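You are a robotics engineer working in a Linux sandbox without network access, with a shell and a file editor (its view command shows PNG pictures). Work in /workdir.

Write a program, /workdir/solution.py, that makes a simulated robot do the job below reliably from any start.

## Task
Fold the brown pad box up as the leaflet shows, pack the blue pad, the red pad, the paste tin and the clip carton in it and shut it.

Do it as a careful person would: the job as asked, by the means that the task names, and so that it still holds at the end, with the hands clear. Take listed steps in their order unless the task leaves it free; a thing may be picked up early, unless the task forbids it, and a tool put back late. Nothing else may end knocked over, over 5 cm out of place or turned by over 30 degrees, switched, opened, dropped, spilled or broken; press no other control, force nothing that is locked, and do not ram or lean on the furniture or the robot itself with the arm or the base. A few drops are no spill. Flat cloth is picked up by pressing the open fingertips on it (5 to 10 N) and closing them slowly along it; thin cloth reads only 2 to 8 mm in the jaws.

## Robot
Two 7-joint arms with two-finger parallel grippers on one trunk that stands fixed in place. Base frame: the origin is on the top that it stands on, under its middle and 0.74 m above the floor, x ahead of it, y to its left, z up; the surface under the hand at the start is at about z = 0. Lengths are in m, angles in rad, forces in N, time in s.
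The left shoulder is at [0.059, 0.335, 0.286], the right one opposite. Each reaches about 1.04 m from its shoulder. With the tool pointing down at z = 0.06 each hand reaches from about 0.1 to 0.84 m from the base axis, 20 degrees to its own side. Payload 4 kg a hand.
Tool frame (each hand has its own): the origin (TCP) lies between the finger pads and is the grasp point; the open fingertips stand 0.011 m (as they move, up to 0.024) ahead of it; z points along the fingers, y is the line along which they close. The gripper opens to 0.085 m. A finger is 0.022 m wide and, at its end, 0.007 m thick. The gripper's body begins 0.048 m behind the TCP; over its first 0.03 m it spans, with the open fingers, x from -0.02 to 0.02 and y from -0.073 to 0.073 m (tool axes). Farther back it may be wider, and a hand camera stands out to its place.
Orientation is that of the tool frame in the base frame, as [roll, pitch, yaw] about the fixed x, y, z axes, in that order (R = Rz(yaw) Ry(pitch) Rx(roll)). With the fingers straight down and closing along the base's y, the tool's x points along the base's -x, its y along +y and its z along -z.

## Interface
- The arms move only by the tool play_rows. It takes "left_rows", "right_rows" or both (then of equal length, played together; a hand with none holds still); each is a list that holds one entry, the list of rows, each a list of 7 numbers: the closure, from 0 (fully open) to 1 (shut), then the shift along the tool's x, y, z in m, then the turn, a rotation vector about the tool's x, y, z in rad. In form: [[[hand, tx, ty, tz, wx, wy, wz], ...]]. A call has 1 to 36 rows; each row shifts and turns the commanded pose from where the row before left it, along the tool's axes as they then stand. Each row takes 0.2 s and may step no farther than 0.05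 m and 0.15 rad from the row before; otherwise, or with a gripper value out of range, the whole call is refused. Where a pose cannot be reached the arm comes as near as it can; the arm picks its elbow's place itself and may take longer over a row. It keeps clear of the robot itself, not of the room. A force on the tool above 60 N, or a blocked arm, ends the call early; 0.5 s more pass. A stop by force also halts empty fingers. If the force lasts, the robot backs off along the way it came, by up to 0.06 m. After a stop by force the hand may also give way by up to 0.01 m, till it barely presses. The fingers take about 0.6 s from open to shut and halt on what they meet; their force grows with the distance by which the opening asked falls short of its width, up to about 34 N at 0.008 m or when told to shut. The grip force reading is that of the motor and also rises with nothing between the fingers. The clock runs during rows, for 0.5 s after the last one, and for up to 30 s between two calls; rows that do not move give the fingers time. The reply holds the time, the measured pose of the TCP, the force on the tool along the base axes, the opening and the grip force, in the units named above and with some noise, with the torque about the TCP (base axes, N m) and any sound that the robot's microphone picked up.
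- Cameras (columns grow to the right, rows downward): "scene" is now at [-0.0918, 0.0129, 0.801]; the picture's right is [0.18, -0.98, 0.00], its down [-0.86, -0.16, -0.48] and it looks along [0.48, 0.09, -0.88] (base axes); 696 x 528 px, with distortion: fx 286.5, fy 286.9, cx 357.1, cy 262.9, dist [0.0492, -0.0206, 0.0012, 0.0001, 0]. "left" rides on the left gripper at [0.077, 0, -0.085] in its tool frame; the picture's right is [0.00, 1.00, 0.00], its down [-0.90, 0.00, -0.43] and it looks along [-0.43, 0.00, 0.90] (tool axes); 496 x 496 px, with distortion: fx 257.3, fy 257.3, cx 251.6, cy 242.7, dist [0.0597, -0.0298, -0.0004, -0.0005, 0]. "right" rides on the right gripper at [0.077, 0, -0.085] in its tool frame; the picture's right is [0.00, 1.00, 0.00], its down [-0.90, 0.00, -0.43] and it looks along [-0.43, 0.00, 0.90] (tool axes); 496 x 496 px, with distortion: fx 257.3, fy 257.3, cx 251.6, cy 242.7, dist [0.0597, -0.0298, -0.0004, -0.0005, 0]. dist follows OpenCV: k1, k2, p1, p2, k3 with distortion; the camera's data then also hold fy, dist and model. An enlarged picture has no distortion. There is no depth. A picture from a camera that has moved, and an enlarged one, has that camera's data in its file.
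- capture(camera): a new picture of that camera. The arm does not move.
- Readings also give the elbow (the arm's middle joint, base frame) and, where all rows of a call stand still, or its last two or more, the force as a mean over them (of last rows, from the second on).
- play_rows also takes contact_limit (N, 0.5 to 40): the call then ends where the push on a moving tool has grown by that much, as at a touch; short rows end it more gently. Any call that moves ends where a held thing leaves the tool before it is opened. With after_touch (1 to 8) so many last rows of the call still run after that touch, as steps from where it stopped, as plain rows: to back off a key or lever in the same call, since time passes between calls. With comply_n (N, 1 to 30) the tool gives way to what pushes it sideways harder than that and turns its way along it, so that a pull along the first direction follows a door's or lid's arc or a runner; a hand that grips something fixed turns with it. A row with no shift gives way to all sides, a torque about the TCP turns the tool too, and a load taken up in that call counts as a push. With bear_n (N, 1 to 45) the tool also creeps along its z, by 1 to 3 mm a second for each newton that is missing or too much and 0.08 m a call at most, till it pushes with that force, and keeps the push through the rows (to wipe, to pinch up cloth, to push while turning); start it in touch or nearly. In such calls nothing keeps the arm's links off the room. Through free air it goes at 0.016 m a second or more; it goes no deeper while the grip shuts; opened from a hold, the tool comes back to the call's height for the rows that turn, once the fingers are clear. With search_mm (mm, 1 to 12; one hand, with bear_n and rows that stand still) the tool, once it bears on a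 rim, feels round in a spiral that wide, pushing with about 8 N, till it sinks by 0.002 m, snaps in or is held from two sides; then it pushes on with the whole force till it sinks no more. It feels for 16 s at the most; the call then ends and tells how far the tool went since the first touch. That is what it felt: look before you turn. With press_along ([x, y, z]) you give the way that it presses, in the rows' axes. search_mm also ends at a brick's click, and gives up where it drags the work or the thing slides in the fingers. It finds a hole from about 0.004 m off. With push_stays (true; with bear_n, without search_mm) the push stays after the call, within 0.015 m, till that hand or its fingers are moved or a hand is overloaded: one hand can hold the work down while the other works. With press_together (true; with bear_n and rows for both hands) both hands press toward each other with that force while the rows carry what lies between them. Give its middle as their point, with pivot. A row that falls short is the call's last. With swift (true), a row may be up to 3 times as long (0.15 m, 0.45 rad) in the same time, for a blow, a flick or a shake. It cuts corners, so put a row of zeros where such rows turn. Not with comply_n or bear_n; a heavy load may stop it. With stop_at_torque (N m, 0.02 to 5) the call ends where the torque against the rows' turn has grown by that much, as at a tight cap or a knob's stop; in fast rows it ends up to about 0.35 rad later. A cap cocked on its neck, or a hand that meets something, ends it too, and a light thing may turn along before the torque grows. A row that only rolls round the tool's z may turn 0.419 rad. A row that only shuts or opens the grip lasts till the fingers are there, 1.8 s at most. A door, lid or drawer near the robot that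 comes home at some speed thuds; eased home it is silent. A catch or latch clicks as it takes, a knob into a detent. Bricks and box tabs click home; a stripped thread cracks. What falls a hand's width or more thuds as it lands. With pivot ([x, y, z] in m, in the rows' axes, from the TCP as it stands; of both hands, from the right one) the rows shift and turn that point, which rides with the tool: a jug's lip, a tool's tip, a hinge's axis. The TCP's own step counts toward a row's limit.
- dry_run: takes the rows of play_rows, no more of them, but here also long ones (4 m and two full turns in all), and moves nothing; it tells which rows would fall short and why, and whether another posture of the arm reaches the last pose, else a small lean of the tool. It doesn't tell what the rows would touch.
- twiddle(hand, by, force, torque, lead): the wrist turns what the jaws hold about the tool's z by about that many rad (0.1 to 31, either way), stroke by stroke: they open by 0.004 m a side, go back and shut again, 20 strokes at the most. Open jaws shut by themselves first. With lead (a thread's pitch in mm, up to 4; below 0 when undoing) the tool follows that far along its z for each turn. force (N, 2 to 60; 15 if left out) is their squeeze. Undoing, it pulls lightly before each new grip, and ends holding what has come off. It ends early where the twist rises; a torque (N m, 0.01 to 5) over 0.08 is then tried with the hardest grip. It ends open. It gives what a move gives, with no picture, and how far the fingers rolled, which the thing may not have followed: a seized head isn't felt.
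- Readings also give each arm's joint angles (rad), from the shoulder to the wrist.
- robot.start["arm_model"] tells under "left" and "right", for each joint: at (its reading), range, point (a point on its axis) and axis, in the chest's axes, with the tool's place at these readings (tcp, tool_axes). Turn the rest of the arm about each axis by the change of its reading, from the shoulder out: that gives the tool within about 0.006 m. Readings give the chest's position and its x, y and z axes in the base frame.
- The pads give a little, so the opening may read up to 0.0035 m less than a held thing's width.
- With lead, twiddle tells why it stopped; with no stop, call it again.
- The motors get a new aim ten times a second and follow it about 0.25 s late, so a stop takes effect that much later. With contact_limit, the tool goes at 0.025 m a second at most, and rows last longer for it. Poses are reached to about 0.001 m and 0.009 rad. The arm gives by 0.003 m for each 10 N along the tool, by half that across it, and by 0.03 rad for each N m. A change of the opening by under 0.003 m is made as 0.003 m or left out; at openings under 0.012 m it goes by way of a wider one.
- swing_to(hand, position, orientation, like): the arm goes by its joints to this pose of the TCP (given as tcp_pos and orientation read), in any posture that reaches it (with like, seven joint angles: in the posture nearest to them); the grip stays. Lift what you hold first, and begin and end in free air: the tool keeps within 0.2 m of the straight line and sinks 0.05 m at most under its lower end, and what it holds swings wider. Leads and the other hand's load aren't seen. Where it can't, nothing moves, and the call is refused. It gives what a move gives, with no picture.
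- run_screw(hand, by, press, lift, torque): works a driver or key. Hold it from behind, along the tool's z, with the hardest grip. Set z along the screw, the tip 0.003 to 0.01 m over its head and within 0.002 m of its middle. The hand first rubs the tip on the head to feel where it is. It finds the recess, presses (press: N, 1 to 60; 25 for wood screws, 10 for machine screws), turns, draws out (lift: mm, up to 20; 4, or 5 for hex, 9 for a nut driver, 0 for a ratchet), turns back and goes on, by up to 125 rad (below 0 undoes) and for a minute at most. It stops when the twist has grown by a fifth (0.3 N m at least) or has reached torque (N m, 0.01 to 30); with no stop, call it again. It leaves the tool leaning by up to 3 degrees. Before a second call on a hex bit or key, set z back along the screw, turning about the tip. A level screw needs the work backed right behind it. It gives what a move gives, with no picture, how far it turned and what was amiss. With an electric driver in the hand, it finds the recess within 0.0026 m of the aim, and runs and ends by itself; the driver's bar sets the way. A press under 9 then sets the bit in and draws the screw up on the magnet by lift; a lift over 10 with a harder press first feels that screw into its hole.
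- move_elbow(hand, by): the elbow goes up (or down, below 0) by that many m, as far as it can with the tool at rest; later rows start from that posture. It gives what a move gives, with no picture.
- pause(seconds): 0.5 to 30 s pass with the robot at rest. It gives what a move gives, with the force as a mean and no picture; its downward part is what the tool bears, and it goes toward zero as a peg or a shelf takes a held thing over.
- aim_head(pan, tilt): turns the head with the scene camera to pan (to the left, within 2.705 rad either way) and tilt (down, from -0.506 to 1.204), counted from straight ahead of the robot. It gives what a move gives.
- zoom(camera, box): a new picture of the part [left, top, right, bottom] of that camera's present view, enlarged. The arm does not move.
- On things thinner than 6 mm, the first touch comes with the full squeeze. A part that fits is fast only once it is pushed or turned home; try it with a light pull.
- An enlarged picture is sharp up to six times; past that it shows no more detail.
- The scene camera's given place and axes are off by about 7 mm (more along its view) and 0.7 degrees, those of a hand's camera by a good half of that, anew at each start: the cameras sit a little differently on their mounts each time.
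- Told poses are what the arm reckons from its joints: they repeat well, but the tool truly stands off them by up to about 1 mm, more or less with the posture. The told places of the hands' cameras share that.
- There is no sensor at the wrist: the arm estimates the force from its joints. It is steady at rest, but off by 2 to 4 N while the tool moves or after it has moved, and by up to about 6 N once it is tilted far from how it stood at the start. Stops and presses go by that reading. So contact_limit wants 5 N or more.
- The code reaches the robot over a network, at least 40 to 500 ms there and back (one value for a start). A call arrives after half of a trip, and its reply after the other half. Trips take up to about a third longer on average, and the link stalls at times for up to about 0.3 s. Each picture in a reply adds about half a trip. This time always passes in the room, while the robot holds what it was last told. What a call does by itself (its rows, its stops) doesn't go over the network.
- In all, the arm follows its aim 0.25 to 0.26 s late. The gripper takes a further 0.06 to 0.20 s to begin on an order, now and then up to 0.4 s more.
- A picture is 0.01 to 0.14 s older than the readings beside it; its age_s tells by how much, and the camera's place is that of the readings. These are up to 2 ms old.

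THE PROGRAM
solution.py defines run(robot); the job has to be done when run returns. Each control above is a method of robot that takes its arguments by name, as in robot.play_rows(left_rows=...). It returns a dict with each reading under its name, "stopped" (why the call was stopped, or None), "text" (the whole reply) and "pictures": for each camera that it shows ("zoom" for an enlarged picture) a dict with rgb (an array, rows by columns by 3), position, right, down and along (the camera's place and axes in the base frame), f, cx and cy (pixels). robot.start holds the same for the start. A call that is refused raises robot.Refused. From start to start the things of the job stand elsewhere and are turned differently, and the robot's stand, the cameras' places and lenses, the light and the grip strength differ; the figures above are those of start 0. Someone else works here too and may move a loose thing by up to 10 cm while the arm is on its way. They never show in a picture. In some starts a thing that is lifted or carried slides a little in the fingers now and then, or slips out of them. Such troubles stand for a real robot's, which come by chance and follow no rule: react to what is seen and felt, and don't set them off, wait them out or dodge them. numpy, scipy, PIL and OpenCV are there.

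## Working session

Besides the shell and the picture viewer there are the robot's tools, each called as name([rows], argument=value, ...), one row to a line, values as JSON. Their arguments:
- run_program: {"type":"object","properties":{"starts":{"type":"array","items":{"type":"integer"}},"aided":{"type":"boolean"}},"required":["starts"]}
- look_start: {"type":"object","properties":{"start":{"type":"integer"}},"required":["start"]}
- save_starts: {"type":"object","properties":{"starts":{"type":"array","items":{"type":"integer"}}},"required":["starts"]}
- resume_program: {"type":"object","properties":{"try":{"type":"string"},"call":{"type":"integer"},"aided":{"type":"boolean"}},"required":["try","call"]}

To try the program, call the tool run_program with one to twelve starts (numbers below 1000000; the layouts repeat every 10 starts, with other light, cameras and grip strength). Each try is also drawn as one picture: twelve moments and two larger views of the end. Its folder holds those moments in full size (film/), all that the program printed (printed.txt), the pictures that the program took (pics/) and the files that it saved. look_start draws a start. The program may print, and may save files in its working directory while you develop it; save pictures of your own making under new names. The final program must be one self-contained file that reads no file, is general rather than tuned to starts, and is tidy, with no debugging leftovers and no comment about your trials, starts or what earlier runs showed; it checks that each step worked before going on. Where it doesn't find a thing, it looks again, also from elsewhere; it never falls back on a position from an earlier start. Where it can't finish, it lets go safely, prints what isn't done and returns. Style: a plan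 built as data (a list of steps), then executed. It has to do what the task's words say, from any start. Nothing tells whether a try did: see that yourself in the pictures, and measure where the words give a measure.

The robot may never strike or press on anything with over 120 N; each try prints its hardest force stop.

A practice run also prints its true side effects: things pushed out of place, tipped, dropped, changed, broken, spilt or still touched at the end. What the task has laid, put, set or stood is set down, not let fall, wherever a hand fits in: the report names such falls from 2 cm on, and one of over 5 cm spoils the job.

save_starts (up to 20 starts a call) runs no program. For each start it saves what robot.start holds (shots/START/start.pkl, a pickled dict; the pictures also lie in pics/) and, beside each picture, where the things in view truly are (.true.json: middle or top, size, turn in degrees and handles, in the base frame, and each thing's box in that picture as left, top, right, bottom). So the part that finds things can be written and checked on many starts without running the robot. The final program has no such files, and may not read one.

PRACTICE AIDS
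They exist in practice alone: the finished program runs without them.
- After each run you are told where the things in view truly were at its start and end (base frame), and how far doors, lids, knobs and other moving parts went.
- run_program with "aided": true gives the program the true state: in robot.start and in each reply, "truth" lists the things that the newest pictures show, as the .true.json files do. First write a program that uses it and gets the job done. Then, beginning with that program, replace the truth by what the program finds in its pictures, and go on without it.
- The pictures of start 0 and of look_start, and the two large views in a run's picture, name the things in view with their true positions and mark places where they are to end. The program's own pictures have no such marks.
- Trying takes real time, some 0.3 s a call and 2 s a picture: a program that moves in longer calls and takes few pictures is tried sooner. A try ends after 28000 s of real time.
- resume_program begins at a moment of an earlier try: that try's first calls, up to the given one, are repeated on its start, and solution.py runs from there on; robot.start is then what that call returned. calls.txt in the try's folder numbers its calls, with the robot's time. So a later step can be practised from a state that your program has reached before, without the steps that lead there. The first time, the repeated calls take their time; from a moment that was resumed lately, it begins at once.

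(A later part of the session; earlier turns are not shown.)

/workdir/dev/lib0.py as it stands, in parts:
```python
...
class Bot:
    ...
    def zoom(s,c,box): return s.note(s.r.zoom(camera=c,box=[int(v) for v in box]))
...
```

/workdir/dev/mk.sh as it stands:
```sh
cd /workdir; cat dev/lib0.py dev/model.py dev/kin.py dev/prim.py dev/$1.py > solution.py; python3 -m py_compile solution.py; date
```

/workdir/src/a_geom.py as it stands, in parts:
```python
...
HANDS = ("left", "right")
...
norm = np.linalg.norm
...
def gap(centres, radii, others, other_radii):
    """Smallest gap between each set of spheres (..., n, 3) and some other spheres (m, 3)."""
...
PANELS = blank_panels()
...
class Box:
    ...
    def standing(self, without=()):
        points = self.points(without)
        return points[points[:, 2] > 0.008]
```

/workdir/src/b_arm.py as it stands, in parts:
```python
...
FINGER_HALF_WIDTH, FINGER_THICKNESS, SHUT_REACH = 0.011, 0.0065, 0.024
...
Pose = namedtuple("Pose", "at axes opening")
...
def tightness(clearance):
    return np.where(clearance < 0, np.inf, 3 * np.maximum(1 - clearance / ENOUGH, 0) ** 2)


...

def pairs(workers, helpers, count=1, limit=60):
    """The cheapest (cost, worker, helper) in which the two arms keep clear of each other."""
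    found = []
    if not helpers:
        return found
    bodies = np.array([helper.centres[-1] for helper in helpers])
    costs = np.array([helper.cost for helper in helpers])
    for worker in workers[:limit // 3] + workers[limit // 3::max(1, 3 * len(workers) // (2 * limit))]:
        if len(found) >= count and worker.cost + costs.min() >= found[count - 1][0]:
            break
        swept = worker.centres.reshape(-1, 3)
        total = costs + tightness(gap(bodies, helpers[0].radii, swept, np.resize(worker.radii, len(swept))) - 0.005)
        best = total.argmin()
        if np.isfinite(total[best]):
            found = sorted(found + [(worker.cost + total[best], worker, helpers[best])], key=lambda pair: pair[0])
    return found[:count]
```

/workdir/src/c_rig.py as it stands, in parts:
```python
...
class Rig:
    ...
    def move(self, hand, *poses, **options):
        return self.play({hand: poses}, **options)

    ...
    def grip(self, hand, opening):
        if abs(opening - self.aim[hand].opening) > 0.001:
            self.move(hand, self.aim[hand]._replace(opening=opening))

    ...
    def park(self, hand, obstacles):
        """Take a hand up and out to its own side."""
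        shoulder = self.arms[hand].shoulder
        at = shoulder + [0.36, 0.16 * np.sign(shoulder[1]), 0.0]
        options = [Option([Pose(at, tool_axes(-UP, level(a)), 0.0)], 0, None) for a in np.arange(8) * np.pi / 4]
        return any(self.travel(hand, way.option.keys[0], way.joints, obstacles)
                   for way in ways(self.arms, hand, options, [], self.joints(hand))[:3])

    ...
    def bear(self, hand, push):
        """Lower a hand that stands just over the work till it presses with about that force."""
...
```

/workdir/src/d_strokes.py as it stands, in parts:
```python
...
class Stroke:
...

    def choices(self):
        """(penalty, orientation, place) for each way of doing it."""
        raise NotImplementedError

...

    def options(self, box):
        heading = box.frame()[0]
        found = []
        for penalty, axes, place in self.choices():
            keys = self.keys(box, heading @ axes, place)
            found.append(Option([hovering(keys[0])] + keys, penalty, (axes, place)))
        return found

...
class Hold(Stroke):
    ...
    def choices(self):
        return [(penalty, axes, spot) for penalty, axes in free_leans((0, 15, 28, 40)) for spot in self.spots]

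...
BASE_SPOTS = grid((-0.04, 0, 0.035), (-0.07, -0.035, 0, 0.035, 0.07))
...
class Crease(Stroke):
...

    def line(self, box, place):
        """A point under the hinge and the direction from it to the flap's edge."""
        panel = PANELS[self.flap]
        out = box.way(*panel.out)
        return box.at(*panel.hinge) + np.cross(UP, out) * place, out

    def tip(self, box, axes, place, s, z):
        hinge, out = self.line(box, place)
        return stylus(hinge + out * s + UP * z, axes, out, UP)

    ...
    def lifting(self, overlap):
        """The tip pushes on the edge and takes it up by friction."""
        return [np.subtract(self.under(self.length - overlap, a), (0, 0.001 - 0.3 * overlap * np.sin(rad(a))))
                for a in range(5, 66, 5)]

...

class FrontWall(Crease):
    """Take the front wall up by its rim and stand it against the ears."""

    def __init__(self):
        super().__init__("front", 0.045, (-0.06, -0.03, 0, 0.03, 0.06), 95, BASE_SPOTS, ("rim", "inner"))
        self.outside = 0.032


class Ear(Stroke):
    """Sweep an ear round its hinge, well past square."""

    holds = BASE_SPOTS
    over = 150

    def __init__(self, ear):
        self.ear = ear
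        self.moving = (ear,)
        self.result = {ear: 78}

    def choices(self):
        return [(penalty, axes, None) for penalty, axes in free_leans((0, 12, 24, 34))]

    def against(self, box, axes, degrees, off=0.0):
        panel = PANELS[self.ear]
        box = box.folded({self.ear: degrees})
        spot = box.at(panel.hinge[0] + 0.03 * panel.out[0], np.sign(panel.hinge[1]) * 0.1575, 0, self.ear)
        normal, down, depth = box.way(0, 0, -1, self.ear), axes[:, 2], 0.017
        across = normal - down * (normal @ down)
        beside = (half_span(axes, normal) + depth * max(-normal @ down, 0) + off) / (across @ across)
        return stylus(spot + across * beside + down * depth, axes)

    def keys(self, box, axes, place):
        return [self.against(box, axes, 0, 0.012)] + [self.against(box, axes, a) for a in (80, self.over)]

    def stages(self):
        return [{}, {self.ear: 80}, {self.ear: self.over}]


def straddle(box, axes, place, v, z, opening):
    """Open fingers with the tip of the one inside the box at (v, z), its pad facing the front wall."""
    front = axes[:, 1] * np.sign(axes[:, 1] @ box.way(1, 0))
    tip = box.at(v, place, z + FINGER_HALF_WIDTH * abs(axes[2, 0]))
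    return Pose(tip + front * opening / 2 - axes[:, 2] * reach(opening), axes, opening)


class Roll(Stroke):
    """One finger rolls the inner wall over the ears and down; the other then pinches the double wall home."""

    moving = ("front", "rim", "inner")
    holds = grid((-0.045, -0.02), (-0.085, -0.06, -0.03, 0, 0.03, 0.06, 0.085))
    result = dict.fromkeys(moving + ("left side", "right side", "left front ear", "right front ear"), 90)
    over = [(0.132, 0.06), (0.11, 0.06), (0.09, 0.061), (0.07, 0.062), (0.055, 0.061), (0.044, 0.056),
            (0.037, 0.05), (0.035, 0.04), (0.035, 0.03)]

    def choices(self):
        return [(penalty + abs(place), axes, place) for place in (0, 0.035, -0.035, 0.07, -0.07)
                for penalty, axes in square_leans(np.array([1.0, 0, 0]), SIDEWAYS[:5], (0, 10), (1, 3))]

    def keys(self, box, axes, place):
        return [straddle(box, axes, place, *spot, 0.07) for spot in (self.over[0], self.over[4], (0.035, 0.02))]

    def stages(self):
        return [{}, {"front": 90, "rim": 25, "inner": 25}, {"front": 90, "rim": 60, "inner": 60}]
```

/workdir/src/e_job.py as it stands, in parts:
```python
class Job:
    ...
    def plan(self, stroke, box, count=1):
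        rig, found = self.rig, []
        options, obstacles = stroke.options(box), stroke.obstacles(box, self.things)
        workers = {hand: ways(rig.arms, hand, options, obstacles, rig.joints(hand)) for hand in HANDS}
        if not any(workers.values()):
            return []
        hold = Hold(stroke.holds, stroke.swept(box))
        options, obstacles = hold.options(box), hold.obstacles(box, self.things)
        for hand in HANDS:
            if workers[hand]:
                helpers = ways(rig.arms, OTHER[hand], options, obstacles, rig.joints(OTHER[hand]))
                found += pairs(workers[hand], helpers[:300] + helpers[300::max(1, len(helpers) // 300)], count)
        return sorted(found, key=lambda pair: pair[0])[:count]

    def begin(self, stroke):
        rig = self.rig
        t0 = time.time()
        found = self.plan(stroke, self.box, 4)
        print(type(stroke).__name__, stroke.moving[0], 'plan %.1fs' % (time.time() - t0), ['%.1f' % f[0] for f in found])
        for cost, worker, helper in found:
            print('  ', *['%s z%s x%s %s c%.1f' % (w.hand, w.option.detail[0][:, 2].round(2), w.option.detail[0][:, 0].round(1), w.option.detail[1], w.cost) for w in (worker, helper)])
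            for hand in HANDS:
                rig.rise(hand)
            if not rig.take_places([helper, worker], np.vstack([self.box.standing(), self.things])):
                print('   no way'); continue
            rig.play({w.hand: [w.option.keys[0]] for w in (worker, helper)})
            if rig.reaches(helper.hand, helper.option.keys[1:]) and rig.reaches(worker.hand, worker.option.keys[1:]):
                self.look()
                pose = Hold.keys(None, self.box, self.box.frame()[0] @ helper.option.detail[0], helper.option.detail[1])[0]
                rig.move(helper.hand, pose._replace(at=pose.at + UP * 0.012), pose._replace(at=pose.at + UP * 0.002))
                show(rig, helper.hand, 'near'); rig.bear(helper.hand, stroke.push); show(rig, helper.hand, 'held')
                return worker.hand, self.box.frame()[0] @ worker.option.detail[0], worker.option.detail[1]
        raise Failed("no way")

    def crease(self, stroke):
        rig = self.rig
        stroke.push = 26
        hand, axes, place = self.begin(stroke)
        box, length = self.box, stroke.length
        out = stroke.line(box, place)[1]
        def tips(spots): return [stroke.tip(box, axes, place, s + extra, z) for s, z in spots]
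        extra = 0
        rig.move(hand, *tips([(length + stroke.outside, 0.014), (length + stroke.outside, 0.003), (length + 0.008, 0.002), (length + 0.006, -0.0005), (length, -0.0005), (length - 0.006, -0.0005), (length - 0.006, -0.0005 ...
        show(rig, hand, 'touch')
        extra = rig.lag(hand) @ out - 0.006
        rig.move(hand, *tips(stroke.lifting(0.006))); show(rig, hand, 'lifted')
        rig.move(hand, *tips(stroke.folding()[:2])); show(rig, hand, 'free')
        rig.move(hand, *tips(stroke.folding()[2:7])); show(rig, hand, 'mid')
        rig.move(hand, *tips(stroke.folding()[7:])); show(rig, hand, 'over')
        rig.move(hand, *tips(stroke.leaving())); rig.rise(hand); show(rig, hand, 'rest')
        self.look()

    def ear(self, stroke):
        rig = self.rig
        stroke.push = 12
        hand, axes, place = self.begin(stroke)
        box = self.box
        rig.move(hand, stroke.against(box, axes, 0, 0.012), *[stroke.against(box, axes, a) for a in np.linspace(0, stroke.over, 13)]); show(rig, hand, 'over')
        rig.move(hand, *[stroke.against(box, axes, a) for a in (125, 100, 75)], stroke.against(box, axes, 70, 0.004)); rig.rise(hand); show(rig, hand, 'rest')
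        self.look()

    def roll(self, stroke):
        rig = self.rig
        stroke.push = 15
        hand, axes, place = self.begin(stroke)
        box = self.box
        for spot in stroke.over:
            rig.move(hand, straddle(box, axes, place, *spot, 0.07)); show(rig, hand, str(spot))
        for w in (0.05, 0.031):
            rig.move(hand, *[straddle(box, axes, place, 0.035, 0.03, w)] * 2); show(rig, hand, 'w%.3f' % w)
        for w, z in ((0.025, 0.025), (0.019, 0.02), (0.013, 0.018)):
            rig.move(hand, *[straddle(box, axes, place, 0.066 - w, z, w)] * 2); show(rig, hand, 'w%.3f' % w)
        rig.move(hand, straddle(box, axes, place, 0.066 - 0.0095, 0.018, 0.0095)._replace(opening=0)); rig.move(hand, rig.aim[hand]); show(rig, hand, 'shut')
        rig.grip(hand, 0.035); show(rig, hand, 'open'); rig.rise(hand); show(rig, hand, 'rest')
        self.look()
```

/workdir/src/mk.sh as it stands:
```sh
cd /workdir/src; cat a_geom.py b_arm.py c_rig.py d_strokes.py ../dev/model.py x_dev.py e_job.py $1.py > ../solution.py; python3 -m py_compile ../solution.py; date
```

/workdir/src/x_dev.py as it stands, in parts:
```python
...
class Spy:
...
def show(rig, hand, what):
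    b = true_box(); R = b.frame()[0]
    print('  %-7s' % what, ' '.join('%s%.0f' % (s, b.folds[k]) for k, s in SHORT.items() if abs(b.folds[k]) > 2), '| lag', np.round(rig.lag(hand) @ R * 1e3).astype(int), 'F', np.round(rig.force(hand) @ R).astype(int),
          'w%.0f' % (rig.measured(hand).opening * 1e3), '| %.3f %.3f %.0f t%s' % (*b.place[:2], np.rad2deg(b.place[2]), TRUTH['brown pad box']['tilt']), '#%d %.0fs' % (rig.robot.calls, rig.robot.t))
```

```bash
cd /workdir; head -24 $(ls -d runs/* | tail -1)/printed.txt | cut -c1-150
```

```text
FrontWall front plan 1.8s ['0.1', '0.1', '0.2', '0.2']
   left z[ 0.  0. -1.] x[1. 0. 0.] 0.03 c0.0 right z[ 0.  0. -1.] x[0. 1. 0.] (-0.04, -0.07) c0.1
  near    R68 rS55 lfe67 rfe72 rbe69 | lag [0 0 0] F [-1 -1  1] w0 | 0.310 -0.005 -11 t0 #8 180s
  held    R68 rS55 lfe67 rfe72 rbe69 | lag [0 0 9] F [-2 -4 27] w0 | 0.310 -0.005 -11 t0 #10 183s
  touch   R92 I3 rS55 lfe67 rfe72 rbe69 | lag [5 1 1] F [7 0 2] w0 | 0.310 -0.005 -11 t0 #11 185s
  lifted  F10 R112 I4 rS55 lfe74 rfe74 rbe69 | lag [1 0 0] F [3 1 1] w0 | 0.306 -0.002 -9 t0 #12 189s
  free    F3 R68 rS55 lfe67 rfe72 rbe69 | lag [0 0 0] F [2 0 1] w0 | 0.306 -0.002 -9 t0 #13 190s
  mid     F18 R81 rS55 lfe67 rfe72 rbe69 | lag [5 2 0] F [10  2  0] w0 | 0.303 0.000 -7 t0 #14 192s
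  over    F53 R94 rS56 lfe97 rfe97 rbe69 | lag [13  1 11] F [14  4 16] w0 | 0.302 0.001 -7 t0 #15 195s
  rest    F24 R68 rS56 lfe67 rfe72 rbe69 | lag [-1  0  0] F [-1 -1  0] w0 | 0.302 0.001 -7 t0 #17 198s
Roll front plan 1.6s ['0.2', '0.3', '0.3', '0.3']
   right z[ 0.  0. -1.] x[0. 1. 0.] -0.07 c0.1 left z[ 0.  0. -1.] x[1. 0. 0.] (-0.045, 0.085) c0.1
  near    F24 R68 lS57 rS56 lfe67 rfe72 lbe66 rbe69 | lag [0 0 0] F [ 1 -2  2] w0 | 0.302 0.000 -6 t0 #26 212s
  held    F24 R68 lS57 rS56 lfe67 rfe72 lbe66 rbe69 | lag [0 0 6] F [-2  1 16] w0 | 0.302 0.000 -6 t0 #28 214s
  (0.132, 0.06) F24 R68 lS57 rS56 lfe67 rfe72 lbe66 rbe69 | lag [ 0 -1  0] F [0 0 1] w70 | 0.302 0.000 -6 t0 #29 215s
  (0.11, 0.06) F25 R73 lS57 rS56 lfe67 rfe72 lbe66 rbe69 | lag [0 0 1] F [ 1  0 -2] w70 | 0.302 0.000 -6 t0 #30 216s
  (0.09, 0.061) F33 R84 lS57 rS56 lfe69 rfe72 lbe66 rbe69 | lag [1 0 1] F [ 2 -1  1] w70 | 0.302 0.000 -6 t0 #31 217s
  (0.07, 0.062) F42 R89 I3 lS57 rS56 lfe84 rfe85 lbe66 rbe69 | lag [1 0 1] F [3 0 0] w70 | 0.302 0.000 -6 t0 #32 218s
  (0.055, 0.061) F47 R91 I3 lS58 rS57 lfe91 rfe92 lbe66 rbe69 | lag [1 0 0] F [ 3 -1 -1] w70 | 0.302 0.000 -7 t0 #33 219s
  (0.044, 0.056) F23 R70 lS61 rS59 lfe68 rfe73 lbe66 rbe69 | lag [0 0 0] F [-1 -1  0] w70 | 0.302 0.000 -7 t0 #34 220s
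  (0.037, 0.05) F23 R68 lS61 rS59 lfe67 rfe72 lbe66 rbe69 | lag [0 0 0] F [ 1 -1 -1] w70 | 0.302 0.000 -7 t0 #35 221s
  (0.035, 0.04) F23 R68 lS61 rS59 lfe67 rfe72 lbe66 rbe69 | lag [0 0 0] F [-1 -1  0] w70 | 0.302 0.000 -7 t0 #36 222s
  (0.035, 0.03) F23 R68 lS61 rS59 lfe67 rfe72 lbe66 rbe69 | lag [0 0 0] F [ 0 -1  0] w70 | 0.302 0.000 -7 t0 #37 223s
  w0.050  F33 R98 lS62 rS59 lfe82 rfe84 lbe66 rbe69 | lag [5 0 4] F [ 7 -3  4] w51 | 0.302 0.000 -7 t0 #38 224s
```

```bash
cd /workdir; awk '$2>=133 && $2<=141' runs/022_start0/calls.txt | tr '\n' ';'; cd src; python3 - <<'EOF'
s=open('b_arm.py').read()
s=s.replace('''def pairs(workers, helpers, count=1, limit=60):
    """The cheapest (cost, worker, helper) in which the two arms keep clear of each other."""''','''def pairs(workers, helpers, mismatch, count=1, limit=60):
    """The cheapest (cost, worker, helper) in which the two arms keep clear of each other."""''')
s=s.replace("    costs = np.array([helper.cost for helper in helpers])\n","    costs = np.array([helper.cost for helper in helpers])\n    spots = np.array([helper.option.detail[1] for helper in helpers])\n")
s=s.replace("        total = costs + tightness(gap(bodies, helpers[0].radii, swept, np.resize(worker.radii, len(swept))) - 0.005)\n","        room = gap(bodies, helpers[0].radii, swept, np.resize(worker.radii, len(swept)))\n        total = costs + tightness(room - 0.01) + mismatch(worker.option.detail[1], spots)\n")
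open('b_arm.py','w').write(s)
s=open('d_strokes.py').read()
s=s.replace('''    def options(self, box):
        heading''','''    def twist(self, place, spots):
        """A penalty for each spot, by how readily the box would turn when held there."""
        return norm(spots, axis=1) * 3

    def options(self, box):
        heading''')
s=s.replace('''    def line(self, box, place):''','''    def twist(self, place, spots):
        panel = PANELS[self.flap]
        return (((spots - panel.hinge) @ [-panel.out[1], panel.out[0]] - place) / 0.055) ** 2

    def line(self, box, place):''')
s=s.replace("for a in range(5, 66, 5)]","for a in range(5, 71, 5)]")
a=s.index('class FrontWall'); b=s.index('class Ear')
s=s[:a]+'''class Lift(Crease):
    """Only take the edge up, far enough for a finger to get under it later."""

    def folding(self):
        return [(self.length + self.outside - 0.004, self.lifting(0.006)[-1][1])]

    def leaving(self):
        return self.folding()

    def keys(self, box, axes, place):
        return [self.tip(box, axes, place, *spot) for spot in ((self.length + self.outside, 0), self.lifting(0.006)[-1])]

    def stages(self):
        return [{}, {self.flap: 60}]


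'''+s[b:]
a=s.index('    over = [(0.132'); b=s.index('    def choices(self):\n        return [(penalty + abs(place)')
s=s[:a]+'''    over = [(0.163, 0.003), (0.147, 0.003), (0.142, 0.015), (0.129, 0.04), (0.106, 0.062), (0.082, 0.073),
            (0.057, 0.074), (0.042, 0.068), (0.036, 0.058), (0.035, 0.048)]

'''+s[b:]
s=s.replace('''        return [straddle(box, axes, place, *spot, 0.07) for spot in (self.over[0], self.over[4], (0.035, 0.02))]''','''        spots = [(*self.over[0], 0), (*self.over[6], 0), (0.035, 0.04, 0.06), (0.055, 0.018, 0.01)]
        return [straddle(box, axes, place, *spot) for spot in spots]''')
s=s.replace('''{"front": 90, "rim": 60, "inner": 60}]''','''{"front": 90, "rim": 90}, self.result]''')
s=s.replace('''    """Open fingers with the tip of the one inside the box at (v, z), its pad facing the front wall."""''','''    """Fingers with the back of the inner one's tip at (v, z), its pad facing the front wall."""''')
s=s.replace("Pose(tip + front * opening / 2 -","Pose(tip + front * (FINGER_THICKNESS + opening / 2) -")
s=s.replace("for place in (0, 0.035, -0.035, 0.07, -0.07)","for place in (0, 0.03, -0.03)")
open('d_strokes.py','w').write(s)
s=open('e_job.py').read()
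s=s.replace("len(helpers) // 300)], count)","len(helpers) // 300)], stroke.twist, count)")
s=s.replace("stroke.push = 26","stroke.push = 35").replace("stroke.push = 12","stroke.push = 28").replace("stroke.push = 15","stroke.push = 35")
s=s.replace("show(rig, helper.hand, 'near'); rig.bear(helper.hand, stroke.push); show(rig, helper.hand, 'held')","rig.bear(helper.hand, stroke.push); show(rig, helper.hand, 'held')")
s=s.replace("stroke.lifting(0.006)","stroke.lifting(0.0075)")
s=s.replace('''        rig.move(hand, *tips(stroke.folding()[2:7])); show(rig, hand, 'mid')
        rig.move(hand, *tips(stroke.folding()[7:])); show(rig, hand, 'over')''','''        if len(stroke.folding()) > 2:
            rig.move(hand, *tips(stroke.folding()[2:])); show(rig, hand, 'over')''')
a=s.index("        for spot in stroke.over:"); b=s.index("        rig.grip(hand, 0.035)")
s=s[:a]+'''        for spot in stroke.over:
            rig.move(hand, straddle(box, axes, place, *spot, 0), step=0.006); show(rig, hand, str(spot))
        rig.move(hand, straddle(box, axes, place, 0.035, 0.048, 0.016), straddle(box, axes, place, 0.035, 0.048, 0.016), *[straddle(box, axes, place, 0.035, 0.048, w) for w in np.arange(0.02, 0.056, 0.004)]); show(rig, hand, 'opened')
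        for v, z, w in ((0.035, 0.04, 0.052), (0.035, 0.034, 0.052), (0.035, 0.034, 0.036), (0.035, 0.03, 0.025), (0.04, 0.024, 0.02), (0.045, 0.02, 0.015)):
            rig.move(hand, *[straddle(box, axes, place, v, z, w)] * 2, step=0.004); show(rig, hand, str((v, z, w)))
        rig.move(hand, straddle(box, axes, place, 0.0498, 0.018, 0.0095)._replace(opening=0)); rig.move(hand, rig.aim[hand]); show(rig, hand, 'shut')
'''+s[b:]
open('e_job.py','w').write(s)
EOF
cat > m2.py <<'EOF'
def run(robot):
    robot = Spy(robot); robot.capture(camera='scene'); robot.capture(camera='left'); robot.capture(camera='right')
    job = Job(robot)
    job.crease(Lift("rim", 0.047, (0, 0.03, -0.03), 55, BASE_SPOTS, ("front", "inner")))
    job.roll(Roll())
    for h in HANDS: job.rig.park(h, job.box.standing())
    robot.zoom(camera='scene', box=[310,200,460,340])
EOF
sh mk.sh m2
```

```text
83 133.8 s play_rows;84 135.3 s play_rows;85 136.7 s play_rows;86 139.0 s play_rows;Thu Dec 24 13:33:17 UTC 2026
```

resume_program(try="022_start0", call=85, aided=true)

```text
start 0: the program ran to its end; ended at 236 s after 57 calls; force stops 0; side effects: none; picture: runs/024_start0/film.png
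truly, at the start (base frame, m): brown pad box middle [0.308, -0.007, 0.002], turned 77.0 degrees; blue pad middle [0.428, 0.268, 0.021], turned 95.0 degrees; brown pad box inside top [0.307, -0.006, 0.003], turned 77.0 degrees; red pad middle [0.351, 0.264, 0.021], turned 90.0 degrees; paste tin middle [0.272, 0.261, 0.023], turned 101.0 degrees; clip carton middle [0.197, 0.257, 0.023], turned 97.0 degrees; brown pad box front wall middle [0.392, -0.026, 0.002], turned to -0.0 degrees (shut 90.0, open 0.0); brown pad box wall top middle [0.416, -0.032, 0.002], turned to -0.0 degrees (shut 90.0, open 0.0); brown pad box inner wall middle [0.44, -0.038, 0.002], turned to -0.0 degrees (shut 90.0, open 0.0); brown pad box right front ear middle [0.426, 0.11, 0.002], turned to -0.0 degrees (shut 90.0, open 0.0); brown pad box left front ear middle [0.362, -0.164, 0.002], turned to -0.0 degrees (shut 90.0, open 0.0); brown pad box right side middle [0.341, 0.13, 0.002], turned to 0.0 degrees (shut 90.0, open 0.0); brown pad box back wall middle [0.225, 0.013, 0.002], turned to -0.0 degrees (shut 90.0, open 0.0); brown pad box left side middle [0.276, -0.143, 0.002], turned to 0.0 degrees (shut 90.0, open 0.0); brown pad box right back ear middle [0.258, 0.15, 0.002], turned to 0.0 degrees (shut 90.0, open 0.0); brown pad box left back ear middle [0.193, -0.124, 0.002], turned to 0.0 degrees (shut 90.0, open 0.0)
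truly, at the end (base frame, m): brown pad box middle [0.312, -0.007, 0.002], turned 78.0 degrees; blue pad middle [0.428, 0.268, 0.021], turned 94.0 degrees; brown pad box inside top [0.311, -0.007, 0.003], turned 78.0 degrees; red pad middle [0.351, 0.264, 0.021], turned 89.0 degrees; paste tin middle [0.272, 0.261, 0.023], turned 100.0 degrees; clip carton middle [0.197, 0.258, 0.023], turned 96.0 degrees; beige shorts middle [0.222, -0.629, 0.036], its own corners (two of the hem, then the upper outer ends) [[0.272, -0.641, 0.001], [0.266, -0.524, 0.001], [0.156, -0.511, 0.004], [0.134, -0.66, 0.002]], the middle of its top edge [0.202, -0.553, 0.001], 17% lying open; pad kit board middle [0.312, 0.263, 0.006], turned 92.0 degrees; brown pad box left front ear middle [0.357, -0.129, 0.034], turned to 71.4 degrees (shut 90.0, open 0.0)
truly, parts that move: brown pad box front wall turns from 90 (shut) to 0 (open) degrees: -0 at the start, -0.1 to 1.2 on the way, -0 at the end; brown pad box wall top turns from 90 (shut) to 0 (open) degrees: -0 at the start, -0 to 25.7 on the way, 12.5 at the end; brown pad box inner wall turns from 90 (shut) to 0 (open) degrees: -0 at the start, -1.5 to 7.3 on the way, -0.5 at the end; brown pad box right front ear turns from 90 (shut) to 0 (open) degrees: -0 at the start, -0 to 131.1 on the way, 66.5 at the end; brown pad box left front ear turns from 90 (shut) to 0 (open) degrees: -0 at the start, -0 to 141.4 on the way, 71.4 at the end; brown pad box right side turns from 90 (shut) to 0 (open) degrees: 0 at the start, 0 to 122.2 on the way, 55.9 at the end; brown pad box back wall turns from 90 (shut) to 0 (open) degrees: -0 at the start, -0 to 0.2 on the way, 0.1 at the end; brown pad box left side turns from 90 (shut) to 0 (open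) degrees: 0 at the start, 0 to 121.6 on the way, 55.4 at the end
0.26 -0.   -0.97] x[-0. -1. -0.] (-0.045, -0.03) c0.2
  held    R11 lS56 rS55 lfe67 rfe72 lbe66 rbe69 | lag [ 0  0 12] F [-6  4 29] w0 | 0.312 -0.007 -12 t0 #31 187s
  (0.163, 0.003) R11 lS56 rS55 lfe67 rfe72 lbe66 rbe69 | lag [0 1 0] F [0 0 0] w0 | 0.313 -0.007 -12 t0 #32 191s
  (0.147, 0.003) R15 lS56 rS55 lfe67 rfe72 lbe66 rbe69 | lag [11  1  5] F [15 -1  4] w0 | 0.312 -0.007 -12 t0 #33 192s
  (0.142, 0.015) R26 I7 lS56 rS55 lfe67 rfe72 lbe66 rbe69 | lag [10  1  5] F [12  1  3] w0 | 0.312 -0.007 -12 t0 #34 194s
  (0.129, 0.04) R12 lS56 rS55 lfe67 rfe72 lbe66 rbe69 | lag [0 0 0] F [ 0 -1 -1] w0 | 0.312 -0.007 -12 t0 #35 195s
  (0.106, 0.062) R12 lS56 rS55 lfe67 rfe71 lbe66 rbe69 | lag [0 1 0] F [ 0 -1  0] w0 | 0.312 -0.007 -12 t0 #36 197s
  (0.082, 0.073) R12 lS56 rS55 lfe67 rfe71 lbe66 rbe69 | lag [1 1 1] F [ 0  0 -1] w0 | 0.312 -0.007 -12 t0 #37 199s
  (0.057, 0.074) R12 lS56 rS55 lfe67 rfe71 lbe66 rbe69 | lag [0 0 0] F [ 0  0 -1] w0 | 0.312 -0.007 -12 t0 #38 201s
  (0.042, 0.068) R12 lS56 rS55 lfe67 rfe71 lbe66 rbe69 | lag [0 0 0] F [-1  0 -1] w0 | 0.312 -0.007 -12 t0 #39 202s
  (0.036, 0.058) R12 lS56 rS55 lfe67 rfe71 lbe66 rbe69 | lag [1 0 1] F [ 1 -1  1] w0 | 0.312 -0.007 -12 t0 #40 203s
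  (0.035, 0.048) R12 lS56 rS55 lfe67 rfe71 lbe66 rbe69 | lag [0 1 0] F [-1  0  0] w0 | 0.312 -0.007 -12 t0 #41 204s
  opened  R12 lS56 rS55 lfe67 rfe71 lbe66 rbe69 | lag [0 1 0] F [ 0 -1 -1] w52 | 0.312 -0.007 -12 t0 #42 207s
  (0.035, 0.04, 0.052) R12 lS56 rS55 lfe67 rfe71 lbe66 rbe69 | lag [1 0 0] F [ 0 -1  0] w52 | 0.312 -0.007 -12 t0 #43 208s
  (0.035, 0.034, 0.052) R12 lS56 rS55 lfe67 rfe71 lbe66 rbe69 | lag [0 0 0] F [0 0 0] w52 | 0.312 -0.007 -12 t0 #44 210s
  (0.035, 0.034, 0.036) R12 lS56 rS55 lfe67 rfe71 lbe66 rbe69 | lag [0 0 1] F [ 1 -1 -1] w37 | 0.312 -0.007 -12 t0 #45 211s
  (0.035, 0.03, 0.025) R12 lS56 rS55 lfe67 rfe71 lbe66 rbe69 | lag [1 1 0] F [1 0 0] w26 | 0.312 -0.007 -12 t0 #46 213s
  (0.04, 0.024, 0.02) R12 lS56 rS55 lfe67 rfe71 lbe66 rbe69 | lag [1 1 0] F [0 0 0] w20 | 0.312 -0.007 -12 t0 #47 214s
  (0.045, 0.02, 0.015) R12 lS56 rS55 lfe67 rfe71 lbe66 rbe69 | lag [0 1 0] F [ 0 -1  1] w15 | 0.312 -0.007 -12 t0 #48 216s
  shut    R12 lS56 rS55 lfe67 rfe71 lbe66 rbe69 | lag [0 0 0] F [-1 -1  0] w0 | 0.312 -0.007 -12 t0 #50 218s
  open    R12 lS56 rS55 lfe67 rfe71 lbe66 rbe69 | lag [0 0 0] F [-1 -1  0] w36 | 0.312 -0.007 -12 t0 #51 220s
  rest    R12 lS56 rS55 lfe67 rfe71 lbe66 rbe69 | lag [0 1 1] F [ 1  0 -1] w36 | 0.312 -0.007 -12 t0 #52 221s
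```

```bash
cd /workdir; head -18 $(ls -d runs/* | tail -1)/printed.txt | cut -c1-150
```

```text
Lift rim plan 1.0s ['0.1', '0.1', '0.1', '0.2']
   left z[ 0.  0. -1.] x[1. 0. 0.] 0 c0.1 right z[ 0.  0. -1.] x[0. 1. 0.] (-0.04, 0) c0.0
  held    lS56 rS55 lfe67 rfe72 lbe66 rbe69 | lag [ 0  0 14] F [-4 -9 32] w0 | 0.313 -0.007 -12 t0 #15 157s
  touch   lS56 rS55 lfe67 rfe72 lbe66 rbe69 | lag [6 0 2] F [ 8 -1 -1] w0 | 0.313 -0.007 -12 t0 #16 160s
  lifted  R11 lS56 rS55 lfe67 rfe72 lbe66 rbe69 | lag [0 1 0] F [ 1  1 -1] w0 | 0.312 -0.007 -12 t0 #17 163s
  free    R11 lS56 rS55 lfe67 rfe72 lbe66 rbe69 | lag [0 0 0] F [0 0 0] w0 | 0.312 -0.007 -12 t0 #18 164s
  rest    R11 lS56 rS55 lfe67 rfe72 lbe66 rbe69 | lag [0 0 0] F [1 0 1] w0 | 0.312 -0.007 -12 t0 #20 166s
Roll front plan 1.4s ['0.5', '0.5', '0.6', '0.6']
   right z[ 0.  0. -1.] x[0. 1. 0.] 0.03 c0.1 left z[ 0.26 -0.   -0.97] x[-0. -1. -0.] (-0.045, -0.03) c0.2
  held    R11 lS56 rS55 lfe67 rfe72 lbe66 rbe69 | lag [ 0  0 12] F [-6  4 29] w0 | 0.312 -0.007 -12 t0 #31 187s
  (0.163, 0.003) R11 lS56 rS55 lfe67 rfe72 lbe66 rbe69 | lag [0 1 0] F [0 0 0] w0 | 0.313 -0.007 -12 t0 #32 191s
  (0.147, 0.003) R15 lS56 rS55 lfe67 rfe72 lbe66 rbe69 | lag [11  1  5] F [15 -1  4] w0 | 0.312 -0.007 -12 t0 #33 192s
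  (0.142, 0.015) R26 I7 lS56 rS55 lfe67 rfe72 lbe66 rbe69 | lag [10  1  5] F [12  1  3] w0 | 0.312 -0.007 -12 t0 #34 194s
  (0.129, 0.04) R12 lS56 rS55 lfe67 rfe72 lbe66 rbe69 | lag [0 0 0] F [ 0 -1 -1] w0 | 0.312 -0.007 -12 t0 #35 195s
  (0.106, 0.062) R12 lS56 rS55 lfe67 rfe71 lbe66 rbe69 | lag [0 1 0] F [ 0 -1  0] w0 | 0.312 -0.007 -12 t0 #36 197s
  (0.082, 0.073) R12 lS56 rS55 lfe67 rfe71 lbe66 rbe69 | lag [1 1 1] F [ 0  0 -1] w0 | 0.312 -0.007 -12 t0 #37 199s
  (0.057, 0.074) R12 lS56 rS55 lfe67 rfe71 lbe66 rbe69 | lag [0 0 0] F [ 0  0 -1] w0 | 0.312 -0.007 -12 t0 #38 201s
  (0.042, 0.068) R12 lS56 rS55 lfe67 rfe71 lbe66 rbe69 | lag [0 0 0] F [-1  0 -1] w0 | 0.312 -0.007 -12 t0 #39 202s
```

```bash
cd /workdir; ls; ls src dev runs; cat src/mk.sh; wc -l src/*.py; cat src/a_geom.py
```

```text
__pycache__
dev
pics
runs
shots
solution.py
src
start0
dev:
e1.py
e2.py
e3.py
e4.py
e5.py
e6.py
e7.py
e8.py
e9.py
fake.py
kin.py
lib0.py
m.png
maps.py
mk.sh
model.py
mont.py
prim.py
scenes.png
t.py
vis.py

runs:
002_start6
003_start8
004_start8
005_start4
006_start4
007_start4
008_start4
009_start4
010_start4
011_start4
012_start4
013_start4
014_start7
015_start4
016_start4
017_start0
018_start0
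019_start0
020_start0
021_start0
022_start0
022_start6
023_start0
024_start0

src:
a_geom.py
b_arm.py
c_rig.py
d_strokes.py
e_job.py
m1.py
m2.py
mk.sh
x_dev.py
cd /workdir/src; cat a_geom.py b_arm.py c_rig.py d_strokes.py ../dev/model.py x_dev.py e_job.py $1.py > ../solution.py; python3 -m py_compile ../solution.py; date
  163 src/a_geom.py
  205 src/b_arm.py
  192 src/c_rig.py
  224 src/d_strokes.py
   85 src/e_job.py
   10 src/m1.py
    7 src/m2.py
   50 src/x_dev.py
  936 total
"""Fold a die-cut mailer box, pack it and shut it with two arms."""
import itertools
from collections import namedtuple

import cv2
import numpy as np
from scipy.spatial.transform import Rotation

# ---------------------------------------------------------------- geometry

UP = np.array([0.0, 0.0, 1.0])
HANDS = ("left", "right")
OTHER = {"left": "right", "right": "left"}
rad = np.deg2rad
norm = np.linalg.norm


class Failed(Exception):
    """A step could not be done."""


def unit(v):
    v = np.asarray(v, float)
    return v / np.maximum(norm(v, axis=-1, keepdims=True), 1e-12)


def turn(axis, angle):
    return Rotation.from_rotvec(unit(axis) * angle).as_matrix()


def wrap(angle):
    return (angle + np.pi) % (2 * np.pi) - np.pi


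def tool_axes(z, x):
    """Orientation with the fingers along z and the camera's side toward x."""
    z = unit(z)
    x = unit(x - z * (x @ z))
    return np.column_stack([x, np.cross(z, x), z])


def leaning(toward, degrees, camera):
    """Fingers down, the wrist tipped toward a level direction."""
    upright = tool_axes(-UP, camera)
    return turn(np.cross(UP, toward), rad(degrees)) @ upright


def level(angle):
    return np.array([np.cos(angle), np.sin(angle), 0.0])


def to_segment(points, a, b):
    along = np.clip((points - a) @ (b - a) / ((b - a) @ (b - a)), 0, 1)
    return norm(points - a - along[..., None] * (b - a), axis=-1)


def gap(centres, radii, others, other_radii):
    """Smallest gap between each set of spheres (..., n, 3) and some other spheres (m, 3)."""
    if not len(others):
        return np.full(centres.shape[:-2], 1.0)
    a, b = centres.reshape(-1, 3).astype(np.float32), others.astype(np.float32)
    square = (a * a).sum(1)[:, None] + (b * b).sum(1) - 2 * a @ b.T
    nearest = (np.sqrt(np.maximum(square, 0)) - np.float32(other_radii)).min(1)
    return (nearest.reshape(centres.shape[:-1]) - radii).min(-1)


def fill(outline, step):
    """Points along a convex outline and on a grid inside it."""
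    outline = np.asarray(outline, float)
    points = [np.linspace(a, b, int(norm(b - a) / step) + 1, endpoint=False)
              for a, b in zip(outline, np.roll(outline, -1, 0))]
    low, high = outline.min(0), outline.max(0)
    axes = [np.linspace(a, b, int((b - a) / step) + 2)[1:-1] for a, b in zip(low, high)]
    points.append(np.array(list(itertools.product(*axes))).reshape(-1, 2))
    return np.vstack(points)


# ---------------------------------------------------------------- the box
# Flat coordinates of the blank: v toward the front wall, u to the left, from the middle of the base.

CARD = 0.003
Panel = namedtuple("Panel", "parent hinge out outline")


def strip(v0, u0, v1, u1):
    return [(v0, -u0), (v1, -u1), (v1, u1), (v0, u0)]


def blank_panels():
    panels = {
        "base": Panel(None, (0, 0), (1, 0), strip(-0.064, 0.119, 0.064, 0.119)),
        "front": Panel("base", (0.064, 0), (1, 0), strip(0.064, 0.12, 0.1075, 0.12)),
        "rim": Panel("front", (0.1075, 0), (1, 0), strip(0.1075, 0.116, 0.1137, 0.116)),
        "inner": Panel("rim", (0.1137, 0), (1, 0), strip(0.1137, 0.116, 0.1545, 0.113)),
        "back": Panel("base", (-0.064, 0), (-1, 0), strip(-0.064, 0.119, -0.107, 0.119)),
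        "lid": Panel("back", (-0.107, 0), (-1, 0), strip(-0.107, 0.1145, -0.2245, 0.1145)),
        "tuck": Panel("lid", (-0.2245, 0), (-1, 0), strip(-0.2245, 0.109, -0.259, 0.098)),
    }
    for name, s in (("left", 1), ("right", -1)):
        def mirrored(*corners):
            return [(v, s * u) for v, u in corners]
        side = name + " side"
        panels[side] = Panel("base", (0, s * 0.119), (0, s), mirrored(
            (-0.061, 0.119), (0.061, 0.119), (0.061, 0.161), (-0.061, 0.161)))
        panels[name + " front ear"] = Panel(side, (0.061, s * 0.119), (1, 0), mirrored(
            (0.061, 0.122), (0.116, 0.122), (0.116, 0.15), (0.096, 0.1595), (0.061, 0.1595)))
        panels[name + " back ear"] = Panel(side, (-0.061, s * 0.119), (-1, 0), mirrored(
            (-0.061, 0.122), (-0.1105, 0.122), (-0.1105, 0.15), (-0.09, 0.1595), (-0.061, 0.1595)))
        panels[name + " wing"] = Panel("lid", (-0.1775, s * 0.1145), (0, s), mirrored(
            (-0.112, 0.1145), (-0.217, 0.1145), (-0.204, 0.1495), (-0.151, 0.1495)))
    return panels


PANELS = blank_panels()
PANEL_POINTS = {name: fill(panel.outline, 0.02) for name, panel in PANELS.items()}


class Box:
    """Where the box lies (x, y, heading of its front) and how far each crease is folded, in degrees."""

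    def __init__(self, place, folds=None):
        self.place = np.array(place, float)
        self.folds = dict(dict.fromkeys(PANELS, 0.0), **(folds or {}))

    def moved(self, place):
        return Box(place, self.folds)

    def folded(self, folds):
        return Box(self.place, dict(self.folds, **folds))

    def frame(self, name="base"):
        """Rotation and shift that take a panel's flat coordinates to the robot's base frame."""
        panel = PANELS[name]
        if panel.parent is None:
            return turn(UP, self.place[2]), np.array([self.place[0], self.place[1], 0.0])
        rotation, shift = self.frame(panel.parent)
        hinge = np.array([*panel.hinge, CARD / 2])
        fold = turn(np.cross([*panel.out, 0], UP), rad(self.folds[name]))
        return rotation @ fold, shift + rotation @ (hinge - fold @ hinge)

    def at(self, v, u, z=0.0, name="base"):
        rotation, shift = self.frame(name)
        return rotation @ np.array([v, u, z]) + shift

    def way(self, v, u, z=0.0, name="base"):
        return self.frame(name)[0] @ np.array([v, u, z], float)

    def local(self, point):
        rotation, shift = self.frame()
        return (point - shift) @ rotation

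    def spread(self, name, flat, z=CARD / 2):
        rotation, shift = self.frame(name)
        return np.column_stack([flat, np.full(len(flat), z)]) @ rotation.T + shift

    def points(self, without=()):
        return np.vstack([self.spread(name, flat) for name, flat in PANEL_POINTS.items() if name not in without])

    def standing(self, without=()):
        points = self.points(without)
        return points[points[:, 2] > 0.008]
```

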